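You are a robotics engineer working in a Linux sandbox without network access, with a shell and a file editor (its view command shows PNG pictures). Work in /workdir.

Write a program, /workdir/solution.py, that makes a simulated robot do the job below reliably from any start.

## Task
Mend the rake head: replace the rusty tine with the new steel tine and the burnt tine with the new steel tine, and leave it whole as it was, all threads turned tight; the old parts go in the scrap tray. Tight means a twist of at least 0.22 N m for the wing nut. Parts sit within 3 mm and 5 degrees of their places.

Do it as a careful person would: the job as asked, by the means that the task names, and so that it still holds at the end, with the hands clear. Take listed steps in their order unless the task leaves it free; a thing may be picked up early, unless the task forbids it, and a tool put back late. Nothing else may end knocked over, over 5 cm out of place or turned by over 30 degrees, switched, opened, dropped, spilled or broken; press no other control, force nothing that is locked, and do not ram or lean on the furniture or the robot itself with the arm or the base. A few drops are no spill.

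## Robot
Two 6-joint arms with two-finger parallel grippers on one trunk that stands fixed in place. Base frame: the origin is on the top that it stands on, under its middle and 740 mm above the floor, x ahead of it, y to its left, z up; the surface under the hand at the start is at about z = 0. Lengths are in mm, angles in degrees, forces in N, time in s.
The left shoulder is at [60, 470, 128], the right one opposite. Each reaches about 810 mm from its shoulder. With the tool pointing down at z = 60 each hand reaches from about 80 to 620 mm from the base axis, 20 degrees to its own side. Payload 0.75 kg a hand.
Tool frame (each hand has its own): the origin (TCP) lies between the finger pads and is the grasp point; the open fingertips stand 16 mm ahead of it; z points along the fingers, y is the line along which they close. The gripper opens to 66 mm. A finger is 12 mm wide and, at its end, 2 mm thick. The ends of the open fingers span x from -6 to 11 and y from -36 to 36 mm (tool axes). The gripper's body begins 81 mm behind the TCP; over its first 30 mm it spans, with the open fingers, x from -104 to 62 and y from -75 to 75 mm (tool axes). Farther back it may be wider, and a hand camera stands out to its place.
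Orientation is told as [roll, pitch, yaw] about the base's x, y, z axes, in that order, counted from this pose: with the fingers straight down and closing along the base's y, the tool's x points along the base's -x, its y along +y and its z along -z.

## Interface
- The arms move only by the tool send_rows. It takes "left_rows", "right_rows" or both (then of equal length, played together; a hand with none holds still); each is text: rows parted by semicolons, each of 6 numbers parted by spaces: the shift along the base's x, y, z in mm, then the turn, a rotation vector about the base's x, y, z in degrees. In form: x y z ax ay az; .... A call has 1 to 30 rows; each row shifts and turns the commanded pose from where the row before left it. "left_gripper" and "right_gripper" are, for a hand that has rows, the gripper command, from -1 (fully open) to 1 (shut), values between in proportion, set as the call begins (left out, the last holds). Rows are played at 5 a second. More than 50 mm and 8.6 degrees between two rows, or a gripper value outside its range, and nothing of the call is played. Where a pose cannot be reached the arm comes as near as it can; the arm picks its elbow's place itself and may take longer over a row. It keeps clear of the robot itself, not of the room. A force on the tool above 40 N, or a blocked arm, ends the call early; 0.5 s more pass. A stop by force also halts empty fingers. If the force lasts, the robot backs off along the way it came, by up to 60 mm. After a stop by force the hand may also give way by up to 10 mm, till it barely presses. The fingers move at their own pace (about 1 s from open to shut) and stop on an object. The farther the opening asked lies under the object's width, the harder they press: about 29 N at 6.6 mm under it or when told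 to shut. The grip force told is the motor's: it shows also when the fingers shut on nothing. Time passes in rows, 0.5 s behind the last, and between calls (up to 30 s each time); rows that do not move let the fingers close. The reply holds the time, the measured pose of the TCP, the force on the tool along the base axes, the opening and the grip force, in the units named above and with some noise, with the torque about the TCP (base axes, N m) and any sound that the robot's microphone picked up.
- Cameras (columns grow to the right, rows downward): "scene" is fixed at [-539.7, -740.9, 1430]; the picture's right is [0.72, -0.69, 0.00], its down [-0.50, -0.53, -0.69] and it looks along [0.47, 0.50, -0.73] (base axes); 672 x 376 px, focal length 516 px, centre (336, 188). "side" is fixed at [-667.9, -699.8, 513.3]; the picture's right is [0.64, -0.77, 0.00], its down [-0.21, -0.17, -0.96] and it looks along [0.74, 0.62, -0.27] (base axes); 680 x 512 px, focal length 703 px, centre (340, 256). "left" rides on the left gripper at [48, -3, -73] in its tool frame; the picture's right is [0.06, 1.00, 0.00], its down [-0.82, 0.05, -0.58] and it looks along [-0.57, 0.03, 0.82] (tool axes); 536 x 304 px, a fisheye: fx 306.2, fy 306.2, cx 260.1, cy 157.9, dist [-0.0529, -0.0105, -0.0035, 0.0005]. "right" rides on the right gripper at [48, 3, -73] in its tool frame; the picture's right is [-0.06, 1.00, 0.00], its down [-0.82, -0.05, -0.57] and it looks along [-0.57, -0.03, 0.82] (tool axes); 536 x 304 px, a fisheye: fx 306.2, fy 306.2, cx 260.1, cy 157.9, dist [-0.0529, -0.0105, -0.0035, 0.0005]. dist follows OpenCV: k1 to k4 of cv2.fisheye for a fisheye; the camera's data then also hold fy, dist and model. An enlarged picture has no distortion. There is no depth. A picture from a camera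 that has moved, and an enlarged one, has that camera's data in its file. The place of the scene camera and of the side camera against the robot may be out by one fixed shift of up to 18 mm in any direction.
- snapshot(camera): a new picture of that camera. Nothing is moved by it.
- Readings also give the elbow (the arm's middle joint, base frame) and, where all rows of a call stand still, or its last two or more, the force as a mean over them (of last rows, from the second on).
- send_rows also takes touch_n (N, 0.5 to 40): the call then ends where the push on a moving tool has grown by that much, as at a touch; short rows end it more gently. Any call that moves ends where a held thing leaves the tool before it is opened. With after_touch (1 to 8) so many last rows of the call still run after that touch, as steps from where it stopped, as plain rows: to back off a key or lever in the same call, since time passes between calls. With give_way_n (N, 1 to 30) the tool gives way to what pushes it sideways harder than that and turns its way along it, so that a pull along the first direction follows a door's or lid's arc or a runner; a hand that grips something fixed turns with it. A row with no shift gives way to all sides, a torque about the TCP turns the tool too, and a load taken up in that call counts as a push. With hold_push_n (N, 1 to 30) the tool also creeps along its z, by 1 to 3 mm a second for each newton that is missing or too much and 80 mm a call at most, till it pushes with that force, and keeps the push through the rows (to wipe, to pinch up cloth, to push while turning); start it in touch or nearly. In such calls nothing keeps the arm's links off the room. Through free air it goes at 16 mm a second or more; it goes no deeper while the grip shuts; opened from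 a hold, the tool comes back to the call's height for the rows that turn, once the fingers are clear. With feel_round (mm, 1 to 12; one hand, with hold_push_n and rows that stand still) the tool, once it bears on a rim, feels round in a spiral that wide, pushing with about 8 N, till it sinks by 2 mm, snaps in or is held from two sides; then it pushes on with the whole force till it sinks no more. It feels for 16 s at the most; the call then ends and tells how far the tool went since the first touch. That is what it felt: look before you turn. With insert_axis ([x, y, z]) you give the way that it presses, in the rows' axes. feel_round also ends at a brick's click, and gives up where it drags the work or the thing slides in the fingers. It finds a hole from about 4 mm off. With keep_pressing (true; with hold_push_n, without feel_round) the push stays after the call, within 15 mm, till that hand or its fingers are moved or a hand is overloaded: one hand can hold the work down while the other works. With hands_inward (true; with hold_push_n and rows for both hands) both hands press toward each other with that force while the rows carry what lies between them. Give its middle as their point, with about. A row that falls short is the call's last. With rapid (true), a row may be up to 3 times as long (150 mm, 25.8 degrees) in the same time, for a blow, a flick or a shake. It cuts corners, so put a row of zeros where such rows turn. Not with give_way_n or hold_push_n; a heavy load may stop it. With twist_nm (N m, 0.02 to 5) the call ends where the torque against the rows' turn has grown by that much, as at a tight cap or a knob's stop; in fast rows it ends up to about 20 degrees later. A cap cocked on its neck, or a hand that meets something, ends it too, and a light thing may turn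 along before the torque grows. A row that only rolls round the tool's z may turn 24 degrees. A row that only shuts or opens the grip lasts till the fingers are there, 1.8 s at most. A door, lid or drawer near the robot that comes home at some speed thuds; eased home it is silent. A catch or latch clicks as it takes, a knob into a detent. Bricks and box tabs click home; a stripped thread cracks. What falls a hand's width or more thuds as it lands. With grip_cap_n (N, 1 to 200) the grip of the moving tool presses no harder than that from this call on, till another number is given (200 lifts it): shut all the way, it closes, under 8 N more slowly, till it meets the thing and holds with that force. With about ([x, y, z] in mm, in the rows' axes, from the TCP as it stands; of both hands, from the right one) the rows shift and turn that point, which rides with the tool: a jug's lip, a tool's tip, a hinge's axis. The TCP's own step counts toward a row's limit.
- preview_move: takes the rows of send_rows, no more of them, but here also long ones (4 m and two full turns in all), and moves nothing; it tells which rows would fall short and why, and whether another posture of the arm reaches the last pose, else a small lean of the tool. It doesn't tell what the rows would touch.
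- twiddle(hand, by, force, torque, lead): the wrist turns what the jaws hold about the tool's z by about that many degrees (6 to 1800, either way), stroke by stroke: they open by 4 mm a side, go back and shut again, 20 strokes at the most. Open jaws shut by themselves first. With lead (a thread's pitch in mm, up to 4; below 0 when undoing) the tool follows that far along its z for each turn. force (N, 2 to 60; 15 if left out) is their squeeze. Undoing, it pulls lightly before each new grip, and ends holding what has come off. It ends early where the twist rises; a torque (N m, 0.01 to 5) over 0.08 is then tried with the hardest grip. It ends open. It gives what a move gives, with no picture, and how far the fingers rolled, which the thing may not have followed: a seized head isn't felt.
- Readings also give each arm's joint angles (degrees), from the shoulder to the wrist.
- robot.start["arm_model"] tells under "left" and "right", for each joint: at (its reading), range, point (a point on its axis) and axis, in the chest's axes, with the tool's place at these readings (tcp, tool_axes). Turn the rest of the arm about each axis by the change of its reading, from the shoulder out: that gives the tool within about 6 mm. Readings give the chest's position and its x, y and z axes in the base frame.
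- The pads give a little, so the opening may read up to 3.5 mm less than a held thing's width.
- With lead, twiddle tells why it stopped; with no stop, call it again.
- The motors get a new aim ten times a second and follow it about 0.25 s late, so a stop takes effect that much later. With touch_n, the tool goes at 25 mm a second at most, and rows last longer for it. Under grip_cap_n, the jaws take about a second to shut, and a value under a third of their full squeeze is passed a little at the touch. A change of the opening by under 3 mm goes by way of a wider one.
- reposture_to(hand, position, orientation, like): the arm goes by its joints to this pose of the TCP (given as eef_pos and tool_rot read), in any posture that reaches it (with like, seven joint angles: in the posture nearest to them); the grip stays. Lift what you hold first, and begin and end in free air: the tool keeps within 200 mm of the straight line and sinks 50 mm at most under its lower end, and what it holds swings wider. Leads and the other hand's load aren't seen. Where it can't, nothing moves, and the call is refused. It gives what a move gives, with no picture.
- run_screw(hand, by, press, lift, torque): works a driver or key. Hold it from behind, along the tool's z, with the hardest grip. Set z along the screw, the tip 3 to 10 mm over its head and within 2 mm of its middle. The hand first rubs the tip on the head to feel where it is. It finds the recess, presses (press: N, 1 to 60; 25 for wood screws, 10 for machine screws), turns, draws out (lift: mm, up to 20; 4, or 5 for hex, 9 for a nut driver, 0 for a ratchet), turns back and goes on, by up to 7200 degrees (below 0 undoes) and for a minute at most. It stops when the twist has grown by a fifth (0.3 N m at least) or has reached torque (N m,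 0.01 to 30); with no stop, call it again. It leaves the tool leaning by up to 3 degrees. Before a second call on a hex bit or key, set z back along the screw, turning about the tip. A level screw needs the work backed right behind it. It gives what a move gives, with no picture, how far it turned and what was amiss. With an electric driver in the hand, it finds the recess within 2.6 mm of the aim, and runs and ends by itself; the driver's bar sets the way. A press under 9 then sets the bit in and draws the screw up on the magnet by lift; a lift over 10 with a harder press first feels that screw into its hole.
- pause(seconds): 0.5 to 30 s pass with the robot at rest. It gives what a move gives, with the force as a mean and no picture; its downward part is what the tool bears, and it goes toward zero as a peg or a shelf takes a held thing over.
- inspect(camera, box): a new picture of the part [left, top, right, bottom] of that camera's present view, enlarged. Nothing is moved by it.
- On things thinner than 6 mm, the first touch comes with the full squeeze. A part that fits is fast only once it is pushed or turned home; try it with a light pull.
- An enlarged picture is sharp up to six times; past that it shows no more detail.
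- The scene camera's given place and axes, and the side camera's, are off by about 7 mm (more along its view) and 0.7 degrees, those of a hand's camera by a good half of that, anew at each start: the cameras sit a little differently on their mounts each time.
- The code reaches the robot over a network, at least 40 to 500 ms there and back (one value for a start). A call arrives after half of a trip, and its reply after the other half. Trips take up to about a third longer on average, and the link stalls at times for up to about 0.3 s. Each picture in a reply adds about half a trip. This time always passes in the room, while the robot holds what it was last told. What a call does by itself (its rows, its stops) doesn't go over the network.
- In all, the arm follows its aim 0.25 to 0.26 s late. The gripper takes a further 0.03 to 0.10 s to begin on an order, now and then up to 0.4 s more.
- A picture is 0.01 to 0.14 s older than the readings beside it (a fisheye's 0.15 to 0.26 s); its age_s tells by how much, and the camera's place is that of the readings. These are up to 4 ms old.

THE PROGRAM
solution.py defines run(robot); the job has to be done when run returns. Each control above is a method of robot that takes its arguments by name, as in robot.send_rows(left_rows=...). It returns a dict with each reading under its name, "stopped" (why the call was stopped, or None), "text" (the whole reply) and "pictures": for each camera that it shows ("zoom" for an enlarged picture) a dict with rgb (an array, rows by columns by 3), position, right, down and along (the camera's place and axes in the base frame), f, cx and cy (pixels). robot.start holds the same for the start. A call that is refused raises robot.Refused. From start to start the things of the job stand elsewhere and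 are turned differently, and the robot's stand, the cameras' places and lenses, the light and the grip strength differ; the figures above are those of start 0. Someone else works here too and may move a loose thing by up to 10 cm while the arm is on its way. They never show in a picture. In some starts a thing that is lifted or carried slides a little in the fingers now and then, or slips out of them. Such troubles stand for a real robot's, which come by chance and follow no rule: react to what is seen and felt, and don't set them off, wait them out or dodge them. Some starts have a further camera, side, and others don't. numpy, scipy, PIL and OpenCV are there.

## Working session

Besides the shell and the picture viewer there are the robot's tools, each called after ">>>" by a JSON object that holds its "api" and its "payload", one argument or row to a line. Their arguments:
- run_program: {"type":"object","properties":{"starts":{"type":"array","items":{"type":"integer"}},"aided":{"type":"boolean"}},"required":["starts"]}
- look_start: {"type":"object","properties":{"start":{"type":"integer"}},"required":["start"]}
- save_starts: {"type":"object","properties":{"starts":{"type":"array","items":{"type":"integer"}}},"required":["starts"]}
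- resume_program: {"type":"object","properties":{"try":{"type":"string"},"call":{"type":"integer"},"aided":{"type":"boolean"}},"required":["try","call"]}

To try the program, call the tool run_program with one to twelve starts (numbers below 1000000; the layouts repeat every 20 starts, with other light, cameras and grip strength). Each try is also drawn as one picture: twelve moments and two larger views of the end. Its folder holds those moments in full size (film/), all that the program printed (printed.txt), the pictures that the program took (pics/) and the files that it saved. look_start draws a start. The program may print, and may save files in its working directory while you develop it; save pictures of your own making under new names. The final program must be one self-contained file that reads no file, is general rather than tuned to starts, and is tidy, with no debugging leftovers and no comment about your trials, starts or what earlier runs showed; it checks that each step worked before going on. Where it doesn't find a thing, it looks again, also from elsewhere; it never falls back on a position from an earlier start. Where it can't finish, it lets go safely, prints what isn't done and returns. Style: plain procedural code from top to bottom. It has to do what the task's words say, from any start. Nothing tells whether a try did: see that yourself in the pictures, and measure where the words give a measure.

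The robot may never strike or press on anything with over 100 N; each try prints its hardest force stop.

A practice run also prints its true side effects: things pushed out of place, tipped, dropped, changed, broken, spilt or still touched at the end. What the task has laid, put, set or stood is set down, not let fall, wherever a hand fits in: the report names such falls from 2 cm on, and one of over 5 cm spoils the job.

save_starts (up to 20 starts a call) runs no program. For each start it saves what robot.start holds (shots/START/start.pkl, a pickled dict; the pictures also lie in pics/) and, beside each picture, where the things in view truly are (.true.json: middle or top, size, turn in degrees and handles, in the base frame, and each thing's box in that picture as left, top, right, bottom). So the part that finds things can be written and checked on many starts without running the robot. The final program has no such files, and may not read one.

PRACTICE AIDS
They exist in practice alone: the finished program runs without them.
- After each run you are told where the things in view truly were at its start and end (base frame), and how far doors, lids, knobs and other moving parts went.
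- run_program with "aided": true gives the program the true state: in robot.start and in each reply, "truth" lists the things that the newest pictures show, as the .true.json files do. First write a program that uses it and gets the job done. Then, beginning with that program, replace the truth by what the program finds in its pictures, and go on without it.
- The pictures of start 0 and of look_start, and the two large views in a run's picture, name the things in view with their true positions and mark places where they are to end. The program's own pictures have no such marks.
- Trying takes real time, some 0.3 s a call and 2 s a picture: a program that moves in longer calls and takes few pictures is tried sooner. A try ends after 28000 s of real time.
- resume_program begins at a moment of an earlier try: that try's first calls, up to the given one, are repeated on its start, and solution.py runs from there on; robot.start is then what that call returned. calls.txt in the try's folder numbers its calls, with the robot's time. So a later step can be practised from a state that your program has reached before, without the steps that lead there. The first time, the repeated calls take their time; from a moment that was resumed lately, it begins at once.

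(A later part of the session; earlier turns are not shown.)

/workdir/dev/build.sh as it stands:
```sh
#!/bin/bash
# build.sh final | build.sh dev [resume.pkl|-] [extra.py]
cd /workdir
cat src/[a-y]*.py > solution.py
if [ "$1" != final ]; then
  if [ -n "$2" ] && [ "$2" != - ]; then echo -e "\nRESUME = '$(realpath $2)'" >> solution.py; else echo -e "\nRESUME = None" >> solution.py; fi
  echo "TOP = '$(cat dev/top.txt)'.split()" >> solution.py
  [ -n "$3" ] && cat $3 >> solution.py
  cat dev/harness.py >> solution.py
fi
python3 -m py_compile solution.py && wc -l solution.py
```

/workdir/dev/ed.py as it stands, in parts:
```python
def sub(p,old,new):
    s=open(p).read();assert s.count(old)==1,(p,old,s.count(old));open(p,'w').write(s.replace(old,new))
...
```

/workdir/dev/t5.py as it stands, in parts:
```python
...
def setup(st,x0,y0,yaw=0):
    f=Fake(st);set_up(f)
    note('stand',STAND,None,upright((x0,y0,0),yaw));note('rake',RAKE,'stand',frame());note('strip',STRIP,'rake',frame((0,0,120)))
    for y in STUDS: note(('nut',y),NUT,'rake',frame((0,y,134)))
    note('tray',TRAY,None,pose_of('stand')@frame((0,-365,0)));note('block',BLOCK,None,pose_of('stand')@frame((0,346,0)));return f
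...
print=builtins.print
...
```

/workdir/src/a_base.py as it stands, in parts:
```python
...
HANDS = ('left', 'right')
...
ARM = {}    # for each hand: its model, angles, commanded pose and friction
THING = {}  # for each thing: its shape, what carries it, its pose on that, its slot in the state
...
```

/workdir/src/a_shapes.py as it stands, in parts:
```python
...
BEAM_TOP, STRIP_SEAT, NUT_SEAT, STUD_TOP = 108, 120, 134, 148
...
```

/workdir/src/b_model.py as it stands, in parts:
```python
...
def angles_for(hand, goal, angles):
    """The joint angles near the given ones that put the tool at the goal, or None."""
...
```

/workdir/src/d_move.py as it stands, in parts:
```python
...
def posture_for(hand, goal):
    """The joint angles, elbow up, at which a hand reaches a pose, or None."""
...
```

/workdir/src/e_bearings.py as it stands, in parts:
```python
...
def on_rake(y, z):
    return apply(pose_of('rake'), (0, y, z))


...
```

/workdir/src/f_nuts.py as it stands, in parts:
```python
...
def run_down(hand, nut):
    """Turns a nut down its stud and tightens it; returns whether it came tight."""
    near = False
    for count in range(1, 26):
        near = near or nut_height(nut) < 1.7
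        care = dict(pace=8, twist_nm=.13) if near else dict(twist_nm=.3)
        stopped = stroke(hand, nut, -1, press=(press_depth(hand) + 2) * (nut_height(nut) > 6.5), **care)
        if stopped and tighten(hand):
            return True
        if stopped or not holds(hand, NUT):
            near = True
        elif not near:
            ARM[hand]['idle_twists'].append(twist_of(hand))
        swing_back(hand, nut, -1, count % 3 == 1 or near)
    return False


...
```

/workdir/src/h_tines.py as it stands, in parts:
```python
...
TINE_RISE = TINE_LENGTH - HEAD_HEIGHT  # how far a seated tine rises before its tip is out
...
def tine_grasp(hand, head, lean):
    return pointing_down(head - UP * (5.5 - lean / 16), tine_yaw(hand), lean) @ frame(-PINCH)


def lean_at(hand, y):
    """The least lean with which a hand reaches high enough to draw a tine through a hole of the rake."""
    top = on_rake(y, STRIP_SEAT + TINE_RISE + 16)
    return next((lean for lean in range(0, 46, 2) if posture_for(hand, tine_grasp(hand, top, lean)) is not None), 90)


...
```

```bash
cd /workdir; cat t5.py; ls runs | tail -20; cat dev/ed.py
```

```text
023_start160
023_start164
023_start165
023_start174
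024_start146
024_start160
024_start165
024_start174
025_start202
025_start206
025_start214
025_start217
026_start223
026_start227
026_start231
026_start244
027_start248
027_start259
027_start267
027_start278
def sub(p,old,new):
    s=open(p).read();assert s.count(old)==1,(p,old,s.count(old));open(p,'w').write(s.replace(old,new))
def between(p,a,b,new):
    s=open(p).read();assert s.count(a)==1,(a,s.count(a));i=s.index(a);j=s.index(b,i) if b else len(s);open(p,'w').write(s[:i]+new+s[j:])
S,M,C,D,E,F,G,H,Y=['/workdir/src/'+n+'.py' for n in 'a_shapes b_model c_sight d_move e_bearings f_nuts g_strip h_tines y_run'.split()]cat: t5.py: No such file or directory
```

```bash
cd /workdir; cat dev/t5.py; ls dev; grep -n "lean_at" -r src; nproc
```

```text
# kinematic dry run: perfect robot, perfect sight, to catch plain errors and planning failures
from off import *
import off,traceback
g=off.__dict__
TIGHT=False
class Fake:
    def __init__(s,st): s.start=pickle.load(open(f'/workdir/shots/{st}/start.pkl','rb'));s.r=dict(s.start);s.n=0;s.rows=0;s.tw=0
    class Refused(Exception): pass
    def reposture_to(s,**k): return dict(s.r,stopped=None,text='')
    def send_rows(s,**k):
      r=dict(s.r,stopped=None,text='');s.n+=1
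      for h in HANDS:
        if h+'_rows' not in k: continue
        T=ARM[h]['command'].copy();q=ARM[h]['angles'];c=q
        for row in k[h+'_rows'].split(';'):
            v=np.array(row.split(),float);s.rows+=1
            assert norm(v[:3])<=50 and (norm(v[3:])<=8.6 or (norm(v[3:])<=24 and norm(np.cross(unit(v[3:]),T[:3,2]))<.01)),v
            T=frame(T[:3,3]+v[:3],rot(v[3:])@T[:3,:3]);c=angles_for(h,T,c);assert c is not None and (c>ARM[h]['limits'][:,0]).all() and (c<ARM[h]['limits'][:,1]).all(),c
            aim=c-levers(h,c)*[0,1.3,.6,.3,.5,0];band=np.array([.25,.8,.5,.1,.3,.2]);q=np.clip(q,aim-band,aim+band)
        T=kinematics(h,q)[0]
        r[h+'_eef_pos']=T[:3,3];r[h+'_tool_rot']=Rotation.from_matrix(T[:3,:3]@DOWN).as_euler('xyz',degrees=True);r[h+'_joint angles']=np.insert(q,2,0)
        if h+'_gripper' in k:
            w=33*(1-k[h+'_gripper']);o=s.r[h+'_gripper_width'];r[h+'_gripper_width']=w if w>1 else {54:37.5,46:28.5,28:12}.get(round(o),o);r[h+'_grasp_force']=0 if w>1 else 29
        if 'twist_nm' in k:
            s.tw+=1
            if s.tw%4==0 or TIGHT: r['stopped']='the torque grew'
        r[h+'_wrist_torque']=[0,0,.1 if 'twist_nm' in k else .5]
      s.r=r;return r
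def setup(st,x0,y0,yaw=0):
    f=Fake(st);set_up(f)
    note('stand',STAND,None,upright((x0,y0,0),yaw));note('rake',RAKE,'stand',frame());note('strip',STRIP,'rake',frame((0,0,120)))
    for y in STUDS: note(('nut',y),NUT,'rake',frame((0,y,134)))
    note('tray',TRAY,None,pose_of('stand')@frame((0,-365,0)));note('block',BLOCK,None,pose_of('stand')@frame((0,346,0)));return f
def fake_view(h,*a,**k): return dict(hand=h,good=True,share={'block':1},pose=pose_of(h+' camera'))
g.update(take=fake_view,look=fake_view,pinpoint=lambda v,f,start,*a,**k:(.6,start),anchor=lambda *a,**k:True,find_tray=lambda *a,**k:True,fit=lambda *a,**k:True,share_in=lambda *a:1.,survey=lambda:[travel(h,pointing_down((190,220*side_of(h),315))) for h in HANDS],set_up=lambda r:None)
def hc():
    for h in HANDS: look_down_on(h,on_rake(100*side_of(h),0),250)
    yield np.array([{-20:[150,80,40],-100:[30,30,30]}.get(y,[120,120,120]) for y in TINE_HOLES],float)
g['head_colours']=hc
_sht=see_held_tine
def sht(h,name,floor=-1):
    return fake_view(h)
g['see_held_tine']=sht
def pr(*a):
    print(*a); e=sys.exc_info()[1]
    if e is not None:
        import builtins; builtins.print(''.join(traceback.format_exc().splitlines(True)[-14:])); raise SystemExit
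import builtins
print=builtins.print
g['print']=pr
PL=[];_pn=park_nut
def pn(h,n): _pn(h,n);PL.append(pose_of(n)[:2,3].round().tolist())
g['park_nut']=pn
_rd=run_down
def rd(h,n):
    global TIGHT;TIGHT=nut_height(n)<.1
    r=_rd(h,n);note(n,NUT,'rake',frame((0,n[1],NUT_SEAT)));return r
g['run_down']=rd
if __name__=='__main__':
  for st,x0,y0 in [(0,310,100),(4,310,0),(5,260,100),(6,260,50),(7,310,150),(11,260,0),(14,260,150)][int(sys.argv[1]):int(sys.argv[2])]:
    f=setup(st,x0,y0);t=time.time()
    print(x0,y0);PL.clear()
    try: off.run(f);print('ok',f.n,f.rows,round(time.time()-t),PL)
    except SystemExit: pass
base.py
build.sh
cal.py
e1.py
e10.py
e11.py
e12.py
e13.py
e2.py
e22.py
e3.py
e4.py
e5.py
e50.py
e6.py
e60.py
e61.py
e62.py
e63.py
e64.py
e65.py
e66.py
e67.py
e7.py
e8.py
e9.py
ed.py
fing.py
fr.py
fr2.py
fr3.py
fr4.py
geo.py
harness.py
kin.py
lags.pkl
lib1.py
o1.txt
o2.txt
off.py
plot.py
pnp.py
reach.py
src_013
st.py
t1.py
t10.py
t11.py
t12.py
t13.py
t14.py
t15.py
t16.py
t17.py
t18.py
t19.py
t2.py
t20.py
t21.py
t22.py
t23.py
t24.py
t25.py
t26.py
t27.py
t3.py
t30.py
t31.py
t32.py
t33.py
t4.py
t40.py
t41.py
t42.py
t43.py
t44.py
t45.py
t46.py
t47.py
t48.py
t49.py
t5.py
t50.py
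t51.py
t52.py
t53.py
t54.py
t55.py
t56.py
t57.py
t58.py
t59.py
t6.py
t60.py
t61.py
t62.py
t7.py
t70.py
t71.py
t8.py
t9.py
top.txt
v.py
vis0.py
x_drop.py
x_fish.py
x_hand.py
x_hang.py
x_sync.py
x_tine.py
src/y_run.py:83:    if lean_at(hand, burnt) <= 14:
src/h_tines.py:19:def lean_at(hand, y):
src/h_tines.py:204:        draw_tine(hand, name, lean_at(hand, THING[name]['pose'][1, 3]) if whereabouts(name) == 'rake' else lean)
src/h_tines.py:257:        straighten_tine(hand, name, lean_at(hand, y) + 2)
src/h_tines.py:291:        insert_tine(fetch_tine(hand, name, lean_at(hand, y)), name, y)
2
```

```bash
cd /workdir/dev; cat > t72.py <<'E'
from t5 import *
for st,x0,y0 in [(0,310,100),(4,310,0),(5,260,100),(7,310,150),(14,260,150)]:
    f=setup(st,x0,y0)
    for h in HANDS:
      for y in (-20,-100):
        out=[]
        for extra in (16,22,30,40):
            top=on_rake(y,STRIP_SEAT+TINE_RISE+extra)
            out.append(next((l for l in range(0,60,2) if posture_for(h,tine_grasp(h,top,l)) is not None),90))
        el=[]
        for l in (0,10,20,30,36,40,44,50):
            a=angles_for(h,tine_grasp(h,on_rake(y,STRIP_SEAT+TINE_RISE+14),l),posture_for(h,tine_grasp(h,on_rake(y,STRIP_SEAT),l)) if posture_for(h,tine_grasp(h,on_rake(y,STRIP_SEAT),l)) is not None else ARM[h]['angles'])
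            el.append(None if a is None else round(a[2]))
        print(x0,y0,h,y,out,el, ARM[h]['limits'][2])
E
OMP_NUM_THREADS=1 python3 t72.py; grep -n -i "trouble" ../runs/027_start248/printed.txt ../runs/027_start267/printed.txt
```

```text
310 100 left -20 [0, 0, 0, 0] [60, 71, 81, 90, 95, 99, 102, 106] [  2. 178.]
310 100 left -100 [6, 6, 8, 10] [None, 43, 60, 73, 79, 84, 87, 93] [  2. 178.]
310 100 right -20 [24, 26, 28, 28] [None, None, None, 45, 56, 62, 68, 75] [  2. 178.]
310 100 right -100 [6, 6, 8, 10] [None, 43, 60, 73, 80, 84, 88, 93] [  2. 178.]
310 0 left -20 [10, 12, 12, 14] [None, 30, 53, 67, 75, 79, 83, 89] [  2. 178.]
310 0 left -100 [30, 30, 32, 34] [None, None, None, 33, 48, 55, 61, 69] [  2. 178.]
310 0 right -20 [0, 2, 2, 4] [32, 52, 66, 78, 84, 88, 91, 97] [  2. 178.]
310 0 right -100 [0, 0, 0, 0] [66, 76, 85, 94, 99, 102, 105, 109] [  2. 178.]
260 100 left -20 [0, 0, 0, 0] [69, 79, 88, 97, 102, 106, 109, 114] [  2. 178.]
260 100 left -100 [0, 0, 2, 4] [35, 55, 69, 81, 87, 91, 95, 100] [  2. 178.]
260 100 right -20 [20, 20, 22, 22] [None, None, 34, 56, 65, 71, 76, 82] [  2. 178.]
260 100 right -100 [0, 0, 2, 4] [35, 55, 69, 81, 87, 91, 95, 100] [  2. 178.]
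310 150 left -20 [0, 0, 0, 0] [74, 82, 91, 99, 103, 106, 109, 113] [  2. 178.]
310 150 left -100 [0, 0, 0, 0] [49, 63, 74, 84, 90, 94, 97, 102] [  2. 178.]
310 150 right -20 [38, 38, 38, 40] [None, None, None, None, 28, 40, 49, 59] [  2. 178.]
310 150 right -100 [18, 18, 20, 22] [None, None, 38, 58, 66, 71, 76, 82] [  2. 178.]
260 150 left -20 [0, 0, 0, 0] [82, 90, 98, 105, 110, 113, 116, 120] [  2. 178.]
260 150 left -100 [0, 0, 0, 0] [59, 71, 82, 92, 97, 101, 104, 109] [  2. 178.]
260 150 right -20 [32, 32, 34, 34] [None, None, None, 26, 45, 53, 59, 68] [  2. 178.]
260 150 right -100 [12, 12, 14, 16] [None, 23, 51, 67, 74, 79, 83, 89] [  2. 178.]
../runs/027_start248/printed.txt:1:294 trouble: a hand cannot reach its goal
../runs/027_start267/printed.txt:1:308 trouble: a tine does not come out
```

```bash
cd /workdir/dev; cat > e70.py <<'E'
from ed import *
sub(F,"care = dict(pace=8, twist_nm=.13) if near else dict(twist_nm=.3)","care = dict(pace=8 if count > 1 else 4, twist_nm=.13) if near else dict(twist_nm=.3)")
sub(H,'''def lean_at(hand, y):
    """The least lean with which a hand reaches high enough to draw a tine through a hole of the rake."""
    top = on_rake(y, STRIP_SEAT + TINE_RISE + 16)
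    return next((lean for lean in range(0, 46, 2) if posture_for(hand, tine_grasp(hand, top, lean)) is not None), 90)
''','''def lean_at(hand, y, spare=0):
    """The least lean with which a hand reaches high enough to draw a tine through a hole of the rake, with some to spare."""
    top = on_rake(y, STRIP_SEAT + TINE_RISE + 16)
    return next((lean for lean in range(0, 46, 2) if posture_for(hand, tine_grasp(hand, top, lean - spare)) is not None), 90)
''')
sub(H,"lean_at(hand, THING[name]['pose'][1, 3]) if whereabouts","lean_at(hand, THING[name]['pose'][1, 3], 2) if whereabouts")
E
python3 e70.py; cd ..; dev/build.sh final; cd dev; (OMP_NUM_THREADS=1 python3 t5.py 0 3 > o1.txt 2>&1 &); OMP_NUM_THREADS=1 python3 t5.py 3 7; sleep 2; cat o1.txt; cat off.py | head -20
```

```text
2324 solution.py
260 50
The rake head is mended.
ok 404 2718 22 [[60.0, -160.0], [60.0, 170.0], [75.0, 245.0]]
310 150
The rake head is mended.
ok 401 2733 22 [[105.0, -145.0], [105.0, 155.0], [120.0, 245.0]]
260 0
The rake head is mended.
ok 417 2791 25 [[60.0, -160.0], [60.0, 170.0], [75.0, 245.0]]
260 150
The rake head is mended.
ok 403 2761 29 [[60.0, -160.0], [60.0, 170.0], [75.0, 245.0]]
310 100
The rake head is mended.
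ok 403 2712 21 [[105.0, -145.0], [105.0, 155.0], [120.0, 245.0]]
310 0
The rake head is mended.
ok 418 2795 24 [[120.0, -235.0], [105.0, 155.0], [120.0, 245.0]]
260 100
The rake head is mended.
ok 406 2730 26 [[60.0, -160.0], [60.0, 170.0], [75.0, 245.0]]
"offline helpers: load the program's parts and old pictures"
import sys,glob,json,pickle,types,time
for _f in sorted(glob.glob('/workdir/src/[a-y]*.py')): exec(compile(open(_f).read(),_f,'exec'))
np.set_printoptions(suppress=True,linewidth=200,precision=2)
def loadpic(f):
    c=json.load(open(f[:-4]+'.json'));c['rgb']=cv2.imread(f)[...,::-1].copy();return c
def begin(st):
    s=pickle.load(open(f'/workdir/shots/{st}/start.pkl','rb'));set_up(types.SimpleNamespace(start=s,Refused=KeyError,reposture_to=lambda **k:s));return s
def oldpics(d):
    L=pickle.load(open(d+'/log.pkl','rb'));fs=[f for f in sorted(glob.glob(d+'/pics/*.png')) if '000_' not in f]
    E=[e for e in L if e['r']['pics']];assert len(E)==len(fs),(len(E),len(fs))
    return [(f,e['args'].get('camera'),e['last']) for f,e in zip(fs,E)]
def oldview(f,h,r):
    WORLD['reading']=r;set_read_pose(h,read_pose(r,h),np.array(r[h+'_joint angles'])[JOINTS]);return view_of(h,loadpic(f))
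def ortho(v,T,z,half,step=.1,gain=1.3):
    g=np.arange(-half,half+1e-6,step);P=np.stack(np.broadcast_arrays(g[:,None],g[None,:],z),-1)
    im=(sample(v['rgb'],project(v,apply(T,P)))*gain).clip(0,255).astype(np.uint8).copy()
    for k in range(-int(half)//5*5,int(half)+1,5):
        i=int(round((k+half)/step))
        if 0<=i<len(g): im[i,::6]=(255,255,0) if k else (255,0,0);im[::6,i]=(255,255,0) if k else (255,0,0)
```

```bash
cd /workdir; cat src/a_shapes.py src/b_model.py
```

```text
# ---------------------------------------------------------------- the shapes of the things

TABLE, GREEN, TAN, BROWN, RED, PINK, UNKNOWN = range(7)
CHROMA = np.array([[-.22, .22], [-.38, -.2], [.2, -.42], [.42, -.5], [.75, -.05], [.36, 0], [0, 0]])  # log R/G, log B/G

# What a small part looks like: its log brightness and chroma, how far each may be off,
# and the mixes of the log colours in all of which it stands out from what it lies on.
STEEL = (4.9, -.04, .03), (1.2, .2, .2), np.eye(3)
RUST = (4.6, .62, -.48), (.7, .3, .22), np.array([[1.5, -1, -.5]])
SOOT = (3.8, .1, .05), (.65, .45, .35), -np.eye(3)

STUDS = (-160, 0, 160)
TINE_HOLES = range(-180, 181, 40)
BEAM_TOP, STRIP_SEAT, NUT_SEAT, STUD_TOP = 108, 120, 134, 148
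TINE_LENGTH, HEAD_HEIGHT = 97, 12
TRAY_FLOOR = 4
STRIP_HEIGHT, PITCH = 14, 1.25


def outline(corners, spacing, *more):
    """Samples (point, direction, and whatever more is given) along a line of corners."""
    rows = []
    for a, b in zip(np.array(corners[:-1], float), np.array(corners[1:], float)):
        count = max(1, round(norm(b - a) / spacing))
        rows += [[*a + (b - a) * (i + .5) / count, *unit(b - a), *more] for i in range(count)]
    return rows


def rectangle(x0, x1, y0, y1, z):
    return [(x0, y0, z), (x0, y1, z), (x1, y1, z), (x1, y0, z), (x0, y0, z)]


def lathe(profile, rims):
    """The contour of a turned part, from its (radius, height) profile and the corners that show as rims.

    A sample shows while the cosine between its facing and the way to the eye is within its two bounds.
    """
    rows = []
    for i, ((r0, z0), (r1, z1)) in enumerate(zip(profile, profile[1:])):
        for angle in np.arange(0, 360, 10):
            turn = rot(UP * angle)
            facing = turn @ unit(np.array([z0 - z1, 0., r1 - r0]))
            rows += outline([turn @ (r0, 0, z0), turn @ (r1, 0, z1)], 1.5, *facing, -.07, .07)
            rows += [[*turn @ (profile[k][0], 0, profile[k][1]), *turn[:, 1], *facing, 0, 1]
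                     for k in (i, i + 1) if rims.get(k) in (i, 'both')]
    return rows


def wings(profile, half):
    """The contour of two flat wings along y, from their (radius, height) profile and half thickness."""
    rows = []
    for side in (-1, 1):
        for x in (-half, half):
            rows += outline([(x, side * r, z) for r, z in profile], 1.2, np.sign(x), 0, 0, 0, 1)
        for (r0, z0), (r1, z1) in zip(profile, profile[1:]):
            corners = [(-half, side * r0, z0), (-half, side * r1, z1), (half, side * r1, z1), (half, side * r0, z0)]
            rows += outline(corners + corners[:1], 1.5, *unit(np.array([0., side * (z0 - z1), r1 - r0])), .1, 1)
    return rows


def mirrored(boxes):
    return [box for k, x0, x1, y0, y1, z0, z1 in boxes
            for box in ((k, x0, x1, y0, y1, z0, z1), (k, x0, x1, -y1, -y0, z0, z1))]


def shape(boxes, contour=(), **more):
    """Boxes are (colour, x0, x1, y0, y1, z0, z1); those of a known colour give edges. A shape may also have

    patches: flat faces (colour, x0, x1, y0, y1, z) by which it is told from afar;
    shows: the score from which it counts as seen;  grip: the opening that is read while it is held;
    rests: its poses when it lies along y on a level surface;  waists: the heights at which it can be pinched;
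    footprint: half the width and length of the streak that it makes then, and how far its fringe goes.
    """
    edges, hull = [], []
    for colour, x0, x1, y0, y1, z0, z1 in boxes:
        if colour != UNKNOWN:
            posts = [[(x, y, z0), (x, y, z1)] for x in (x0, x1) for y in (y0, y1)]
            for corners in posts + [rectangle(x0, x1, y0, y1, z) for z in (z0, z1)]:
                edges += outline(corners, 3.5, 0)
        hull += [(x, y, z) for x in np.linspace(x0, x1, 2 + int(x1 - x0) // 20)
                 for y in np.linspace(y0, y1, 2 + int(y1 - y0) // 20) for z in np.linspace(z0, z1, 2 + int(z1 - z0) // 30)]
    return dict(more, boxes=np.array(boxes, float), edges=np.array(edges), hull=np.array(hull), contour=np.array(contour))


STAND = shape([(BROWN, -45, 45, -250, 250, 0, 12), (BROWN, 45, 154, -25, 25, 0, 12),
               (UNKNOWN, 126, 156, -27, 27, 12, 100)]
              + mirrored([(BROWN, -34.6, 34.6, 197.4, 235.3, 12, 80), (BROWN, -34.6, -21, 197.4, 235.3, 80, 99.6),
                          (BROWN, 21, 34.6, 197.4, 235.3, 80, 99.6), (BROWN, -21, 21, 221, 235.3, 80, 99.6)]),
              patches=[(GREEN, -15, 15, -205, 205, NUT_SEAT), (GREEN, 20, 150, -13, 13, 102)], shows=.45)
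RAKE = shape([(TAN, -20, 20, -220, 220, 80, BEAM_TOP), (UNKNOWN, 20, 152, -14, 14, 80, BEAM_TOP)]
             + [(UNKNOWN, -4, 4, y - 4, y + 4, BEAM_TOP, STUD_TOP) for y in STUDS]
             + [(UNKNOWN, -6.5, 6.5, y - 6.5, y + 6.5, BEAM_TOP, STRIP_SEAT - .1) for y in TINE_HOLES]
             + [(UNKNOWN, -4, 4, y - 4, y + 4, 23, 80) for y in TINE_HOLES]
             + mirrored([(UNKNOWN, x, x + 18, 118 - 1.15 * x, 144 - 1.15 * x, 89, 99) for x in range(20, 110, 18)]))
STRIP = shape([(GREEN, -15, 15, -205, 205, 0, STRIP_HEIGHT)], patches=[(GREEN, -15, 15, -205, 205, 10)], shows=.6)
STRIP_END = shape([(GREEN, -15, 15, -45, 160, 0, STRIP_HEIGHT)], grip=29)
BLOCK = shape([(BROWN, -45, 45, -50, 50, 0, 70)], patches=[(BROWN, -50, 50, -52, 52, 35)], shows=.64)
TRAY = shape(mirrored([(UNKNOWN, -73, 73, 73, 78, 0, 30)]) + [(UNKNOWN, x, x + 5, -78, 78, 0, 30) for x in (-73, 68)],
             patches=[(RED, -76, 76, -80, 80, 16)], shows=.55)
HAND = shape([(UNKNOWN, -24, 24, -80, 80, -106, -72), (UNKNOWN, -36, 36, -54, 54, -108, -91), (UNKNOWN, 20, 66, -14, 14, -103, -71),
              (UNKNOWN, -116, -30, -27, 27, -144, -87), (UNKNOWN, -40, 40, -40, 40, -200, -100)])
TRUNK = shape([(UNKNOWN, -46, 46, -46, 46, 0, 75), (UNKNOWN, -25, 25, -25, 25, 75, 700)]
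              + mirrored([(UNKNOWN, -45, 165, 365, 575, 0, 70), (UNKNOWN, -10, 130, 400, 540, 70, 250)]))
NUT = shape([(UNKNOWN, -8.5, 8.5, -8.5, 8.5, 0, 11), (UNKNOWN, -2.2, 2.2, -20, 20, 2, 21)],
            lathe([(4.6, 10.7), (8.1, 10.4), (8.4, 9.7), (8.4, 0), (4.6, 0)], {0: 0, 1: 0, 3: 'both', 4: 3})
            + wings([(6.5, 10.7), (12.1, 20), (17, 21), (20, 17.6), (19.6, 10.8), (14, 3.8), (8.3, 2.2)], 2.15),
            shows=.42, grip=37.3, waists=[10], footprint=(5, 15, 9),
            rests=[upright((0, 0, 0), yaw) @ rest for yaw in (0, 180, 25, 205, -25, 155) for rest in (
                frame(), frame((0, 0, 21), rot((0, 180, 0))), frame((-10, 0, 12.5), rot((0, 120, 0))),
                *[frame((-10, 0, 8.4), rot((0, 90, 0)) @ rot(UP * roll)) for roll in (-18, 18)])])
TINE = shape([(UNKNOWN, -6.5, 6.5, -6.5, 6.5, -HEAD_HEIGHT, 0), (UNKNOWN, -3.5, 3.5, -3.5, 3.5, -TINE_LENGTH, -HEAD_HEIGHT)],
             lathe([(5.5, 0), (6.5, -1), (6.5, -12)], {0: 0, 2: 1}) + lathe([(3.5, -22), (3.5, -81), (1.2, -97)], {2: 1}),
             shows=.36, grip=11.5, waists=[-7, -30, -55, -80], footprint=(3, 44, 5),
             rests=[upright((0, 0, 0), yaw) @ frame((0, y, 7), rot((-87.5, 0, 0))) for y in (43, 35, 51) for yaw in (0, 180)])
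STRIP_HOLE = shape([], lathe([(4.6, 0), (6, 0)], {0: 0}), shows=.42)
BEAM_HOLE = shape([], lathe([(4, 0), (6, 0)], {0: 0}), shows=.42)
STUD = shape([], lathe([(2.8, 0), (2.9, 0), (4, -1.5), (4, -14)], {0: 0}), shows=.42)


def lowest(form, pose):
    return apply(pose, form['contour'][:, :3])[:, 2].min()


def fingers(opening):
    """The fingers as stepped boxes, and the outline of their dark tips with the step in brightness across it."""
    rows, y = [], opening / 2 - .19
    for side in (-1, 1):
        for corners, spacing in (([(7.5, y, 16), (0, y, 16.1)], .5), ([(-1.8, y + .2, 14.1), (-12.26, y + 3.2, -14)], 2),
                                 ([(12.8, y + 10.7, -4), (9, y + 3.85, 13.7)], 2)):
            rows += outline([(x, side * across, z) for x, across, z in corners], spacing, -side * .5)
    steps = [(UNKNOWN, -1.5 - .37 * b, 9 + .215 * b, y - .5 + .1 * a, y + 3.5 + .39 * b, 16.5 - b, 16.5 - a)
             for a, b in ((0, 4), (4, 10), (10, 18), (18, 28), (28, 40), (40, 52), (52, 64))]
    return shape(mirrored(steps + [(UNKNOWN, -30, 29, y + 2, y + 36, -81, -47)]), tips=np.array(rows))


# ---------------------------------------------------------------- the arms and the filter

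JOINT_OFFSET = [1.5, 1.5, 1.5, 2.5, 2.5, 4]  # spread of each reading's fixed error
JOINT_FLEX = [0, .8, .8, .4, .5, 0]          # ... of its error under the arm's weight
JOINT_DRIFT = [.1, .12, .15, .2, .2, .25]    # ... of what changes from posture to posture
JOINT_PLAY = [.1, .05, .05, .1, .1, .15]     # ... of what changes with the way it last turned

# The friction model of an arm: each joint's dead band, its fixed sag, its sag under weight, and a drift of the aim.
FRICTION_GUESS = [.22, .55, .4, .1, .12, .25] + [0] * 6 + [0, 1.15, .8, .3, 0, 0] + [0] * 3
FRICTION_SPREAD = [.08, .2, .12, .05, .1, .08] + [.1, .2, .2, .1, .2, .2] + [0, .4, .5, .5, 1, 0] + [1.5] * 3
FRICTION_DRIFT = [.005] * 6 + [.014] * 6 + [0] * 6 + [.15] * 3


def kinematics(hand, angles):
    """The tool's pose at these angles, and the twist that one degree of each joint gives."""
    arm, pose, twists = ARM[hand], np.eye(4), []
    for axis, point, angle in zip(arm['axes'], arm['points'], angles - arm['zero']):
        direction, turn = pose[:3, :3] @ axis, rot(axis * angle)
        twists.append([*skew(apply(pose, point)) @ direction * RAD, *direction])
        pose = pose @ frame(point - turn @ point, turn)
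    return pose @ arm['tool'], np.array(twists).T


def jacobian(twists, point):
    return np.vstack([twists[:3] - skew(point) @ twists[3:] * RAD, twists[3:]])


def angles_for(hand, goal, angles):
    """The joint angles near the given ones that put the tool at the goal, or None."""
    for _ in range(25):
        pose, twists = kinematics(hand, angles)
        error = gap(pose, goal)
        if np.abs(error).max() < .005:
            return angles
        step = np.linalg.lstsq(jacobian(twists, pose[:3, 3]), error, rcond=None)[0]
        angles = angles + step * min(1, 15 / np.abs(step).max())
    return None


def levers(hand, angles):
    """How hard the hand's weight turns each joint, as a share of the most it can."""
    pose, twists = kinematics(hand, angles)
    return jacobian(twists, apply(pose, (0, 0, -100)))[2] / RAD / 500


def misreading(hand, angles):
    """The matrix that turns an arm's part of the state into the errors of its joint readings."""
    return np.hstack([np.eye(6), np.eye(6), np.diag(levers(hand, angles)), np.diag(ARM[hand]['heading'])])


def joint_errors(hand, angles):
    return misreading(hand, angles) @ WORLD['state'][ARM[hand]['slot']]


def new_slot(spread):
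    start = len(WORLD['state'])
    WORLD['state'] = np.r_[WORLD['state'], np.zeros(len(spread))]
    WORLD['cov'] = block_diag(WORLD['cov'], np.diag(np.square(spread)))
    return np.arange(start, start + len(spread))


def note(name, form, on, pose, spread=0):
    """Notes a thing afresh at a pose on its carrier (None: the table), known to within a spread."""
    slot = THING[name]['slot'] if name in THING else new_slot(np.zeros(6))
    WORLD['state'][slot] = WORLD['cov'][slot] = WORLD['cov'][:, slot] = 0
    THING[name] = dict(shape=form, on=on, pose=pose, slot=slot)
    loosen(name, spread)


def loosen(name, spread):
    slot = THING[name]['slot']
    WORLD['cov'][slot, slot] += np.square(spread)


def unsettle(hand, millimetres):
    """Makes the filter less sure of where a hand truly is."""
    slot = ARM[hand]['slot'][:6]
    WORLD['cov'][slot, slot] += np.square(JOINT_DRIFT) * millimetres ** 2


def put(name, on, pose):
    """Notes a known thing on a carrier, at a pose in the base frame."""
    note(name, THING[name]['shape'], on, inverse(pose_of(on)) @ pose)


def lose(name):
    """Notes that a thing has to be searched for, beginning where it was last."""
    put(name, None, pose_of(name))
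    THING[name]['lost'] = True


def whereabouts(name):
    return 'lost' if 'lost' in THING[name] else THING[name]['on'] or 'table'


def locate(name):
    """The true pose of a hand or a thing, and the twist that each number of the state gives it."""
    state = WORLD['state']
    if name is None:
        return np.eye(4), np.zeros((6, len(state)))
    if name in HANDS:
        arm, effect = ARM[name], np.zeros((6, len(state)))
        matrix = misreading(name, arm['angles'])
        pose, twists = kinematics(name, arm['angles'] + matrix @ state[arm['slot']])
        effect[:, arm['slot']] = twists @ matrix
        return pose, effect
    thing = THING[name]
    pose, effect = locate(thing['on'])
    offset = state[thing['slot']]
    pose = pose @ thing['pose'] @ frame(offset[:3], rot(offset[3:]))
    turn = pose[:3, :3]
    effect[:, thing['slot']] += np.block([[turn, skew(pose[:3, 3]) @ turn * RAD], [0 * turn, turn]])
    return pose, effect


def pose_of(name):
    return locate(name)[0]


def memory():
    """All that the filter believes now, for recall."""
    return WORLD['state'].copy(), WORLD['cov'].copy(), {name: dict(thing) for name, thing in THING.items()}


def recall(belief):
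    WORLD['state'], WORLD['cov'] = belief[0].copy(), belief[1].copy()
    THING.clear()
    THING.update({name: dict(thing) for name, thing in belief[2].items()})


def set_read_pose(hand, pose, guess):
    """Takes in a new reading of a tool's pose; the farther it went, the less its drift is known."""
    arm = ARM[hand]
    angles = angles_for(hand, pose, guess)
    angles = guess if angles is None else angles
    moved = angles - arm['angles']
    arm['heading'] = np.clip(arm['heading'] + moved / .15, -1, 1)
    kept, slot = np.exp(-norm(moved * [1, 1, 1, .5, .5, .1]) / 60), arm['slot'][:6]
    WORLD['state'][slot] *= kept
    WORLD['cov'][slot] *= kept
    WORLD['cov'][:, slot] *= kept
    WORLD['cov'][slot, slot] += (1 - kept ** 2) * np.square(JOINT_DRIFT)
    arm['angles'] = angles


def read_pose(reading, hand):
    turn = Rotation.from_euler('xyz', reading[hand + '_tool_rot'], degrees=True).as_matrix()
    return frame(reading[hand + '_eef_pos'], turn @ DOWN)


def camera_pose(picture):
    return frame(picture['position'], squared_up(np.column_stack([picture[k] for k in ('right', 'down', 'along')])))


def reading_of(hand, name):
    return WORLD['reading'][hand + '_' + name]


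def gripping(hand):
    return reading_of(hand, 'grasp_force') > 3


def take_reading(reading):
    WORLD['reading'] = reading
    for hand in HANDS:
        set_read_pose(hand, read_pose(reading, hand), np.array(reading_of(hand, 'joint angles'))[JOINTS])
        THING[hand + ' fingers']['shape'] = fingers(reading_of(hand, 'gripper_width'))


def set_up(robot):
    start = robot.start
    WORLD.update(robot=robot, reading=start, finds=[], grasps=[], state=np.zeros(0), cov=np.zeros((0, 0)))
    ARM.clear()
    THING.clear()
    chest = frame(start['chest position'], squared_up(np.transpose(start['chest axes'])))
    for hand in HANDS:
        model, pose, picture = start['arm_model'][hand], read_pose(start, hand), start['pictures'][hand]
        axes, points, zero, limits = (np.array(model[k], float)[JOINTS] for k in ('axis', 'point', 'at', 'range'))
        ARM[hand] = dict(
            axes=unit(axes) @ chest[:3, :3].T, points=apply(chest, points), zero=zero, limits=limits,
            tool=chest @ frame(model['tcp'], squared_up(np.transpose(model['tool_axes']))),
            angles=zero, heading=np.zeros(6), lens=lens_of(picture), mount=inverse(pose) @ camera_pose(picture),
            command=pose, idle_twists=[.12], slot=new_slot(JOINT_DRIFT + JOINT_OFFSET + JOINT_FLEX + JOINT_PLAY))
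        mount = ARM[hand]['mount']
        note(hand + ' mount', shape([]), hand, frame(mount[:3, 3]), [4, 4, 6, .5, .5, .5])
        note(hand + ' camera', shape([]), hand + ' mount', frame(rotation=mount[:3, :3]))
        note(hand + ' body', HAND, hand, frame())
        note(hand + ' fingers', fingers(66), hand, frame())
    note('trunk', TRUNK, None, frame())
    take_reading(start)
    for hand in HANDS:
        realign(hand)
```

```bash
cd /workdir; tail -5 solution.py; grep -n -E "open\(|pickle|imwrite|truth|RESUME|print\(" solution.py; python3 -m pyflakes solution.py 2>/dev/null | head; rm -rf src_bak28; cp -r src src_bak28; md5sum solution.py
```

```text
    with suppress(RuntimeError):
        attempt(empty_hands)
    with suppress(RuntimeError):
        attempt(withdraw)
    print('Not done: %s.' % ', '.join(to_do) if to_do else 'The rake head is mended.')
2268:            print('trouble:', complaint)
2324:    print('Not done: %s.' % ', '.join(to_do) if to_do else 'The rake head is mended.')
7934cff0000cdef3e85e6d57132dcaef  solution.py
```

>>> {"api": "run_program", "payload": {
  "starts": [287,284,289,285]
}}

```text
start 287: the program ran to its end; ended at 2095 s after 853 calls; force stops 0; side effects: none; picture: runs/028_start287/film.png
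truly, at the start (base frame, mm): steel tine middle [310.0, 330.0, 72.0], turned -90.0 degrees; steel tine middle [310.0, 210.0, 72.0], turned -90.0 degrees; steel tine middle [310.0, 170.0, 72.0], turned -90.0 degrees; steel tine middle [286.0, 524.0, 79.0], turned -90.0 degrees; steel tine middle [310.0, 90.0, 72.0], turned -90.0 degrees; steel tine middle [286.0, 468.0, 79.0], turned -90.0 degrees; steel tine middle [310.0, 10.0, 72.0], turned -90.0 degrees; steel tine middle [310.0, -30.0, 72.0], turned -90.0 degrees; keeper strip middle [310.0, 150.0, 127.0], turned -90.0 degrees; wing nut middle [310.0, 310.0, 144.0], turned -90.0 degrees; wing nut middle [310.0, 150.0, 144.0], turned -90.0 degrees; wing nut middle [310.0, -10.0, 144.0], turned -90.0 degrees; rusty tine middle [310.0, 130.0, 72.0], turned -90.0 degrees; burnt tine middle [310.0, 50.0, 72.0], turned -90.0 degrees; scrap tray top [310.0, -215.0, 4.0], turned -90.0 degrees; rake beam middle [375.0, 150.0, 114.0], turned -90.0 degrees
truly, at the end (base frame, mm): steel tine middle [309.0, 331.0, 72.0], turned -90.0 degrees; steel tine middle [310.0, 211.0, 72.0], turned -90.0 degrees; steel tine middle [310.0, 171.0, 72.0], turned -90.0 degrees; steel tine middle [310.0, 50.0, 71.0], turned -90.0 degrees; steel tine middle [310.0, 91.0, 72.0], turned -90.0 degrees; steel tine middle [310.0, 130.0, 72.0], turned -90.0 degrees; steel tine middle [310.0, 11.0, 72.0], turned -90.0 degrees; steel tine middle [310.0, -29.0, 72.0], turned -90.0 degrees; keeper strip middle [310.0, 151.0, 127.0], turned -90.0 degrees; wing nut middle [309.0, 311.0, 144.0], turned -35.0 degrees; wing nut middle [310.0, 151.0, 144.0], turned -70.0 degrees; wing nut middle [310.0, -9.0, 144.0], turned -163.0 degrees; rusty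 tine middle [340.0, -222.0, 9.0], turned -94.0 degrees; burnt tine middle [299.0, -220.0, 9.0], turned -94.0 degrees; scrap tray top [310.0, -215.0, 4.0], turned -90.0 degrees; rake beam middle [375.0, 151.0, 114.0], turned -90.0 degrees
The rake head is mended.

start 284: the program ran to its end; ended at 1791 s after 847 calls; force stops 0; side effects: none; picture: runs/028_start284/film.png
truly, at the start (base frame, mm): steel tine middle [310.0, 180.0, 72.0], turned -90.0 degrees; steel tine middle [310.0, 140.0, 72.0], turned -90.0 degrees; steel tine middle [310.0, 100.0, 72.0], turned -90.0 degrees; steel tine middle [310.0, 60.0, 72.0], turned -90.0 degrees; steel tine middle [310.0, 20.0, 72.0], turned -90.0 degrees; steel tine middle [286.0, 374.0, 79.0], turned -90.0 degrees; steel tine middle [310.0, -60.0, 72.0], turned -90.0 degrees; steel tine middle [286.0, 318.0, 79.0], turned -90.0 degrees; steel tine middle [310.0, -140.0, 72.0], turned -90.0 degrees; steel tine middle [310.0, -180.0, 72.0], turned -90.0 degrees; keeper strip middle [310.0, 0.0, 127.0], turned -90.0 degrees; wing nut middle [310.0, 160.0, 144.0], turned -90.0 degrees; wing nut middle [310.0, 0.0, 144.0], turned -90.0 degrees; wing nut middle [310.0, -160.0, 144.0], turned -90.0 degrees; rusty tine middle [310.0, -20.0, 72.0], turned -90.0 degrees; burnt tine middle [310.0, -100.0, 72.0], turned -90.0 degrees
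truly, at the end (base frame, mm): steel tine middle [311.0, 181.0, 72.0], turned -90.0 degrees; steel tine middle [311.0, 141.0, 72.0], turned -90.0 degrees; steel tine middle [310.0, 101.0, 72.0], turned -90.0 degrees; steel tine middle [310.0, 61.0, 72.0], turned -90.0 degrees; steel tine middle [310.0, 21.0, 72.0], turned -90.0 degrees; steel tine middle [310.0, -19.0, 72.0], turned -91.0 degrees; steel tine middle [310.0, -59.0, 71.0], turned -90.0 degrees; steel tine middle [310.0, -99.0, 72.0], turned -91.0 degrees; steel tine middle [310.0, -139.0, 71.0], turned -90.0 degrees; steel tine middle [309.0, -179.0, 71.0], turned -90.0 degrees; keeper strip middle [311.0, 0.0, 127.0], turned -90.0 degrees; wing nut middle [311.0, 161.0, 145.0], turned -7.0 degrees; wing nut middle [310.0, 1.0, 144.0], turned -119.0 degrees; wing nut middle [310.0, -159.0, 144.0], turned 177.0 degrees; rusty tine middle [336.0, -371.0, 9.0], turned -32.0 degrees; burnt tine middle [293.0, -372.0, 9.0], turned -66.0 degrees
trouble: the left hand has no free way
trouble: the left hand has no free way
trouble: the left hand has no free way
trouble: the left hand has no free way
trouble: the left hand has no free way
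trouble: the left hand has no free way
trouble: the left hand has no free way
trouble: the left hand has no free way
trouble: the left hand has no free way
trouble: the left hand has no free way
Not done: tightening the wing nuts.

start 289: the program ran to its end; ended at 1246 s after 586 calls; force stops 0; side effects: none; picture: runs/028_start289/film.png
truly, at the start (base frame, mm): steel tine middle [310.0, 280.0, 72.0], turned -90.0 degrees; steel tine middle [310.0, 240.0, 72.0], turned -90.0 degrees; steel tine middle [310.0, 200.0, 72.0], turned -90.0 degrees; steel tine middle [310.0, 160.0, 72.0], turned -90.0 degrees; steel tine middle [310.0, 120.0, 72.0], turned -90.0 degrees; steel tine middle [286.0, 474.0, 79.0], turned -90.0 degrees; steel tine middle [310.0, 40.0, 72.0], turned -90.0 degrees; steel tine middle [286.0, 418.0, 79.0], turned -90.0 degrees; steel tine middle [310.0, -40.0, 72.0], turned -90.0 degrees; keeper strip middle [310.0, 100.0, 127.0], turned -90.0 degrees; wing nut middle [310.0, 260.0, 144.0], turned -90.0 degrees; wing nut middle [310.0, 100.0, 144.0], turned -90.0 degrees; wing nut middle [310.0, -60.0, 144.0], turned -90.0 degrees; rusty tine middle [310.0, 80.0, 72.0], turned -90.0 degrees; burnt tine middle [310.0, 0.0, 72.0], turned -90.0 degrees; scrap tray top [310.0, -265.0, 4.0], turned -90.0 degrees
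truly, at the end (base frame, mm): steel tine middle [310.0, 280.0, 72.0], turned -90.0 degrees; steel tine middle [310.0, 240.0, 72.0], turned -90.0 degrees; steel tine middle [310.0, 200.0, 72.0], turned -90.0 degrees; steel tine middle [310.0, 160.0, 72.0], turned -90.0 degrees; steel tine middle [310.0, 120.0, 72.0], turned -90.0 degrees; steel tine middle [310.0, 0.0, 72.0], turned -90.0 degrees; steel tine middle [310.0, 40.0, 72.0], turned -90.0 degrees; steel tine middle [310.0, 80.0, 72.0], turned -90.0 degrees; steel tine middle [310.0, -40.0, 72.0], turned -90.0 degrees; steel tine middle [310.0, -80.0, 72.0], turned -90.0 degrees; keeper strip middle [206.0, 28.0, 7.0], turned -90.0 degrees; wing nut middle [126.0, 244.0, 11.0], turned -149.0 degrees; wing nut middle [111.0, 157.0, 11.0], turned -179.0 degrees; wing nut middle [109.0, -145.0, 11.0], turned -180.0 degrees; rusty tine middle [339.0, -274.0, 9.0], turned -90.0 degrees; burnt tine middle [296.0, -272.0, 9.0], turned -90.0 degrees
trouble: the keeper strip was stopped on its way
trouble: a hand met something
trouble: a hand met something
trouble: a hand met something
trouble: a hand met something
trouble: a hand met something at the keeper strip
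trouble: a hand met something
trouble: a hand met something
trouble: a hand met something
trouble: a hand met something
Not done: putting the keeper strip back, tightening the wing nuts.

start 285: the program ran to its end; ended at 1953 s after 832 calls; force stops 0; side effects: none; picture: runs/028_start285/film.png
truly, at the start (base frame, mm): steel tine middle [260.0, 280.0, 72.0], turned -90.0 degrees; steel tine middle [260.0, 240.0, 72.0], turned -90.0 degrees; steel tine middle [260.0, 200.0, 72.0], turned -90.0 degrees; steel tine middle [260.0, 160.0, 72.0], turned -90.0 degrees; steel tine middle [260.0, 120.0, 72.0], turned -90.0 degrees; steel tine middle [236.0, 474.0, 79.0], turned -90.0 degrees; steel tine middle [260.0, 40.0, 72.0], turned -90.0 degrees; steel tine middle [236.0, 418.0, 79.0], turned -90.0 degrees; steel tine middle [260.0, -40.0, 72.0], turned -90.0 degrees; keeper strip middle [260.0, 100.0, 127.0], turned -90.0 degrees; wing nut middle [260.0, 260.0, 144.0], turned -90.0 degrees; wing nut middle [260.0, 100.0, 144.0], turned -90.0 degrees; wing nut middle [260.0, -60.0, 144.0], turned -90.0 degrees; rusty tine middle [260.0, 80.0, 72.0], turned -90.0 degrees; burnt tine middle [260.0, 0.0, 72.0], turned -90.0 degrees; scrap tray top [260.0, -265.0, 4.0], turned -90.0 degrees
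truly, at the end (base frame, mm): steel tine middle [261.0, 280.0, 72.0], turned -90.0 degrees; steel tine middle [261.0, 241.0, 72.0], turned -90.0 degrees; steel tine middle [261.0, 201.0, 72.0], turned -90.0 degrees; steel tine middle [261.0, 161.0, 72.0], turned -90.0 degrees; steel tine middle [260.0, 120.0, 72.0], turned -90.0 degrees; steel tine middle [259.0, 0.0, 71.0], turned -91.0 degrees; steel tine middle [260.0, 41.0, 72.0], turned -90.0 degrees; steel tine middle [260.0, 80.0, 72.0], turned -90.0 degrees; steel tine middle [260.0, -39.0, 72.0], turned -90.0 degrees; keeper strip middle [261.0, 101.0, 127.0], turned -90.0 degrees; wing nut middle [261.0, 261.0, 144.0], turned -54.0 degrees; wing nut middle [260.0, 101.0, 144.0], turned -87.0 degrees; wing nut middle [260.0, -59.0, 144.0], turned -166.0 degrees; rusty tine middle [288.0, -269.0, 9.0], turned -91.0 degrees; burnt tine middle [246.0, -272.0, 9.0], turned -91.0 degrees; scrap tray top [260.0, -265.0, 4.0], turned -90.0 degrees
trouble: a tine does not come out
trouble: a wing nut does not show in the jaws
trouble: a wing nut is not where it was
The rake head is mended.
```

```bash
cd /workdir; ls runs/028_start284 runs/028_start289; ls runs/028_start289/pics | tail -5; tail -60 runs/028_start284/calls.txt | cut -c1-260
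```

```text
runs/028_start284:
calls.txt
film
film.png
pics
printed.txt
solution.py

runs/028_start289:
calls.txt
film
film.png
pics
printed.txt
solution.py
624_right.png
629_left.json
629_left.png
630_right.json
630_right.png
788 1713.4 s send_rows
789 1714.5 s send_rows
790 1715.4 s reposture_to
791 1718.5 s send_rows
792 1719.3 s send_rows
793 1720.2 s reposture_to
794 1721.1 s send_rows
795 1722.0 s send_rows
796 1722.9 s reposture_to
797 1725.8 s send_rows
798 1726.7 s send_rows
799 1727.6 s reposture_to
800 1728.4 s send_rows
801 1729.3 s send_rows
802 1730.2 s reposture_to
803 1733.8 s send_rows
804 1734.7 s send_rows
805 1735.6 s reposture_to
806 1736.5 s send_rows
807 1737.4 s send_rows
808 1738.3 s reposture_to
809 1742.6 s send_rows
810 1743.5 s send_rows
811 1744.4 s reposture_to
812 1745.3 s send_rows
813 1746.1 s send_rows
814 1747.0 s reposture_to
815 1750.4 s send_rows
816 1751.3 s send_rows
817 1752.2 s reposture_to
818 1753.1 s send_rows
819 1753.9 s send_rows
820 1754.9 s reposture_to
821 1758.4 s send_rows
822 1759.3 s send_rows
823 1760.2 s reposture_to
824 1761.1 s send_rows
825 1761.9 s send_rows
826 1762.8 s reposture_to
827 1766.1 s send_rows
828 1767.0 s send_rows
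829 1767.9 s reposture_to
830 1768.7 s send_rows
831 1769.6 s send_rows
832 1770.5 s reposture_to
833 1773.0 s send_rows
834 1773.9 s send_rows
835 1774.8 s reposture_to
836 1775.7 s send_rows
837 1776.5 s send_rows
838 1777.5 s reposture_to
839 1780.5 s send_rows
840 1781.4 s send_rows
841 1782.3 s reposture_to
842 1783.2 s send_rows
843 1784.0 s send_rows
844 1785.0 s reposture_to
845 1785.8 s send_rows
846 1786.7 s send_rows
847 1791.2 s send_rows
```

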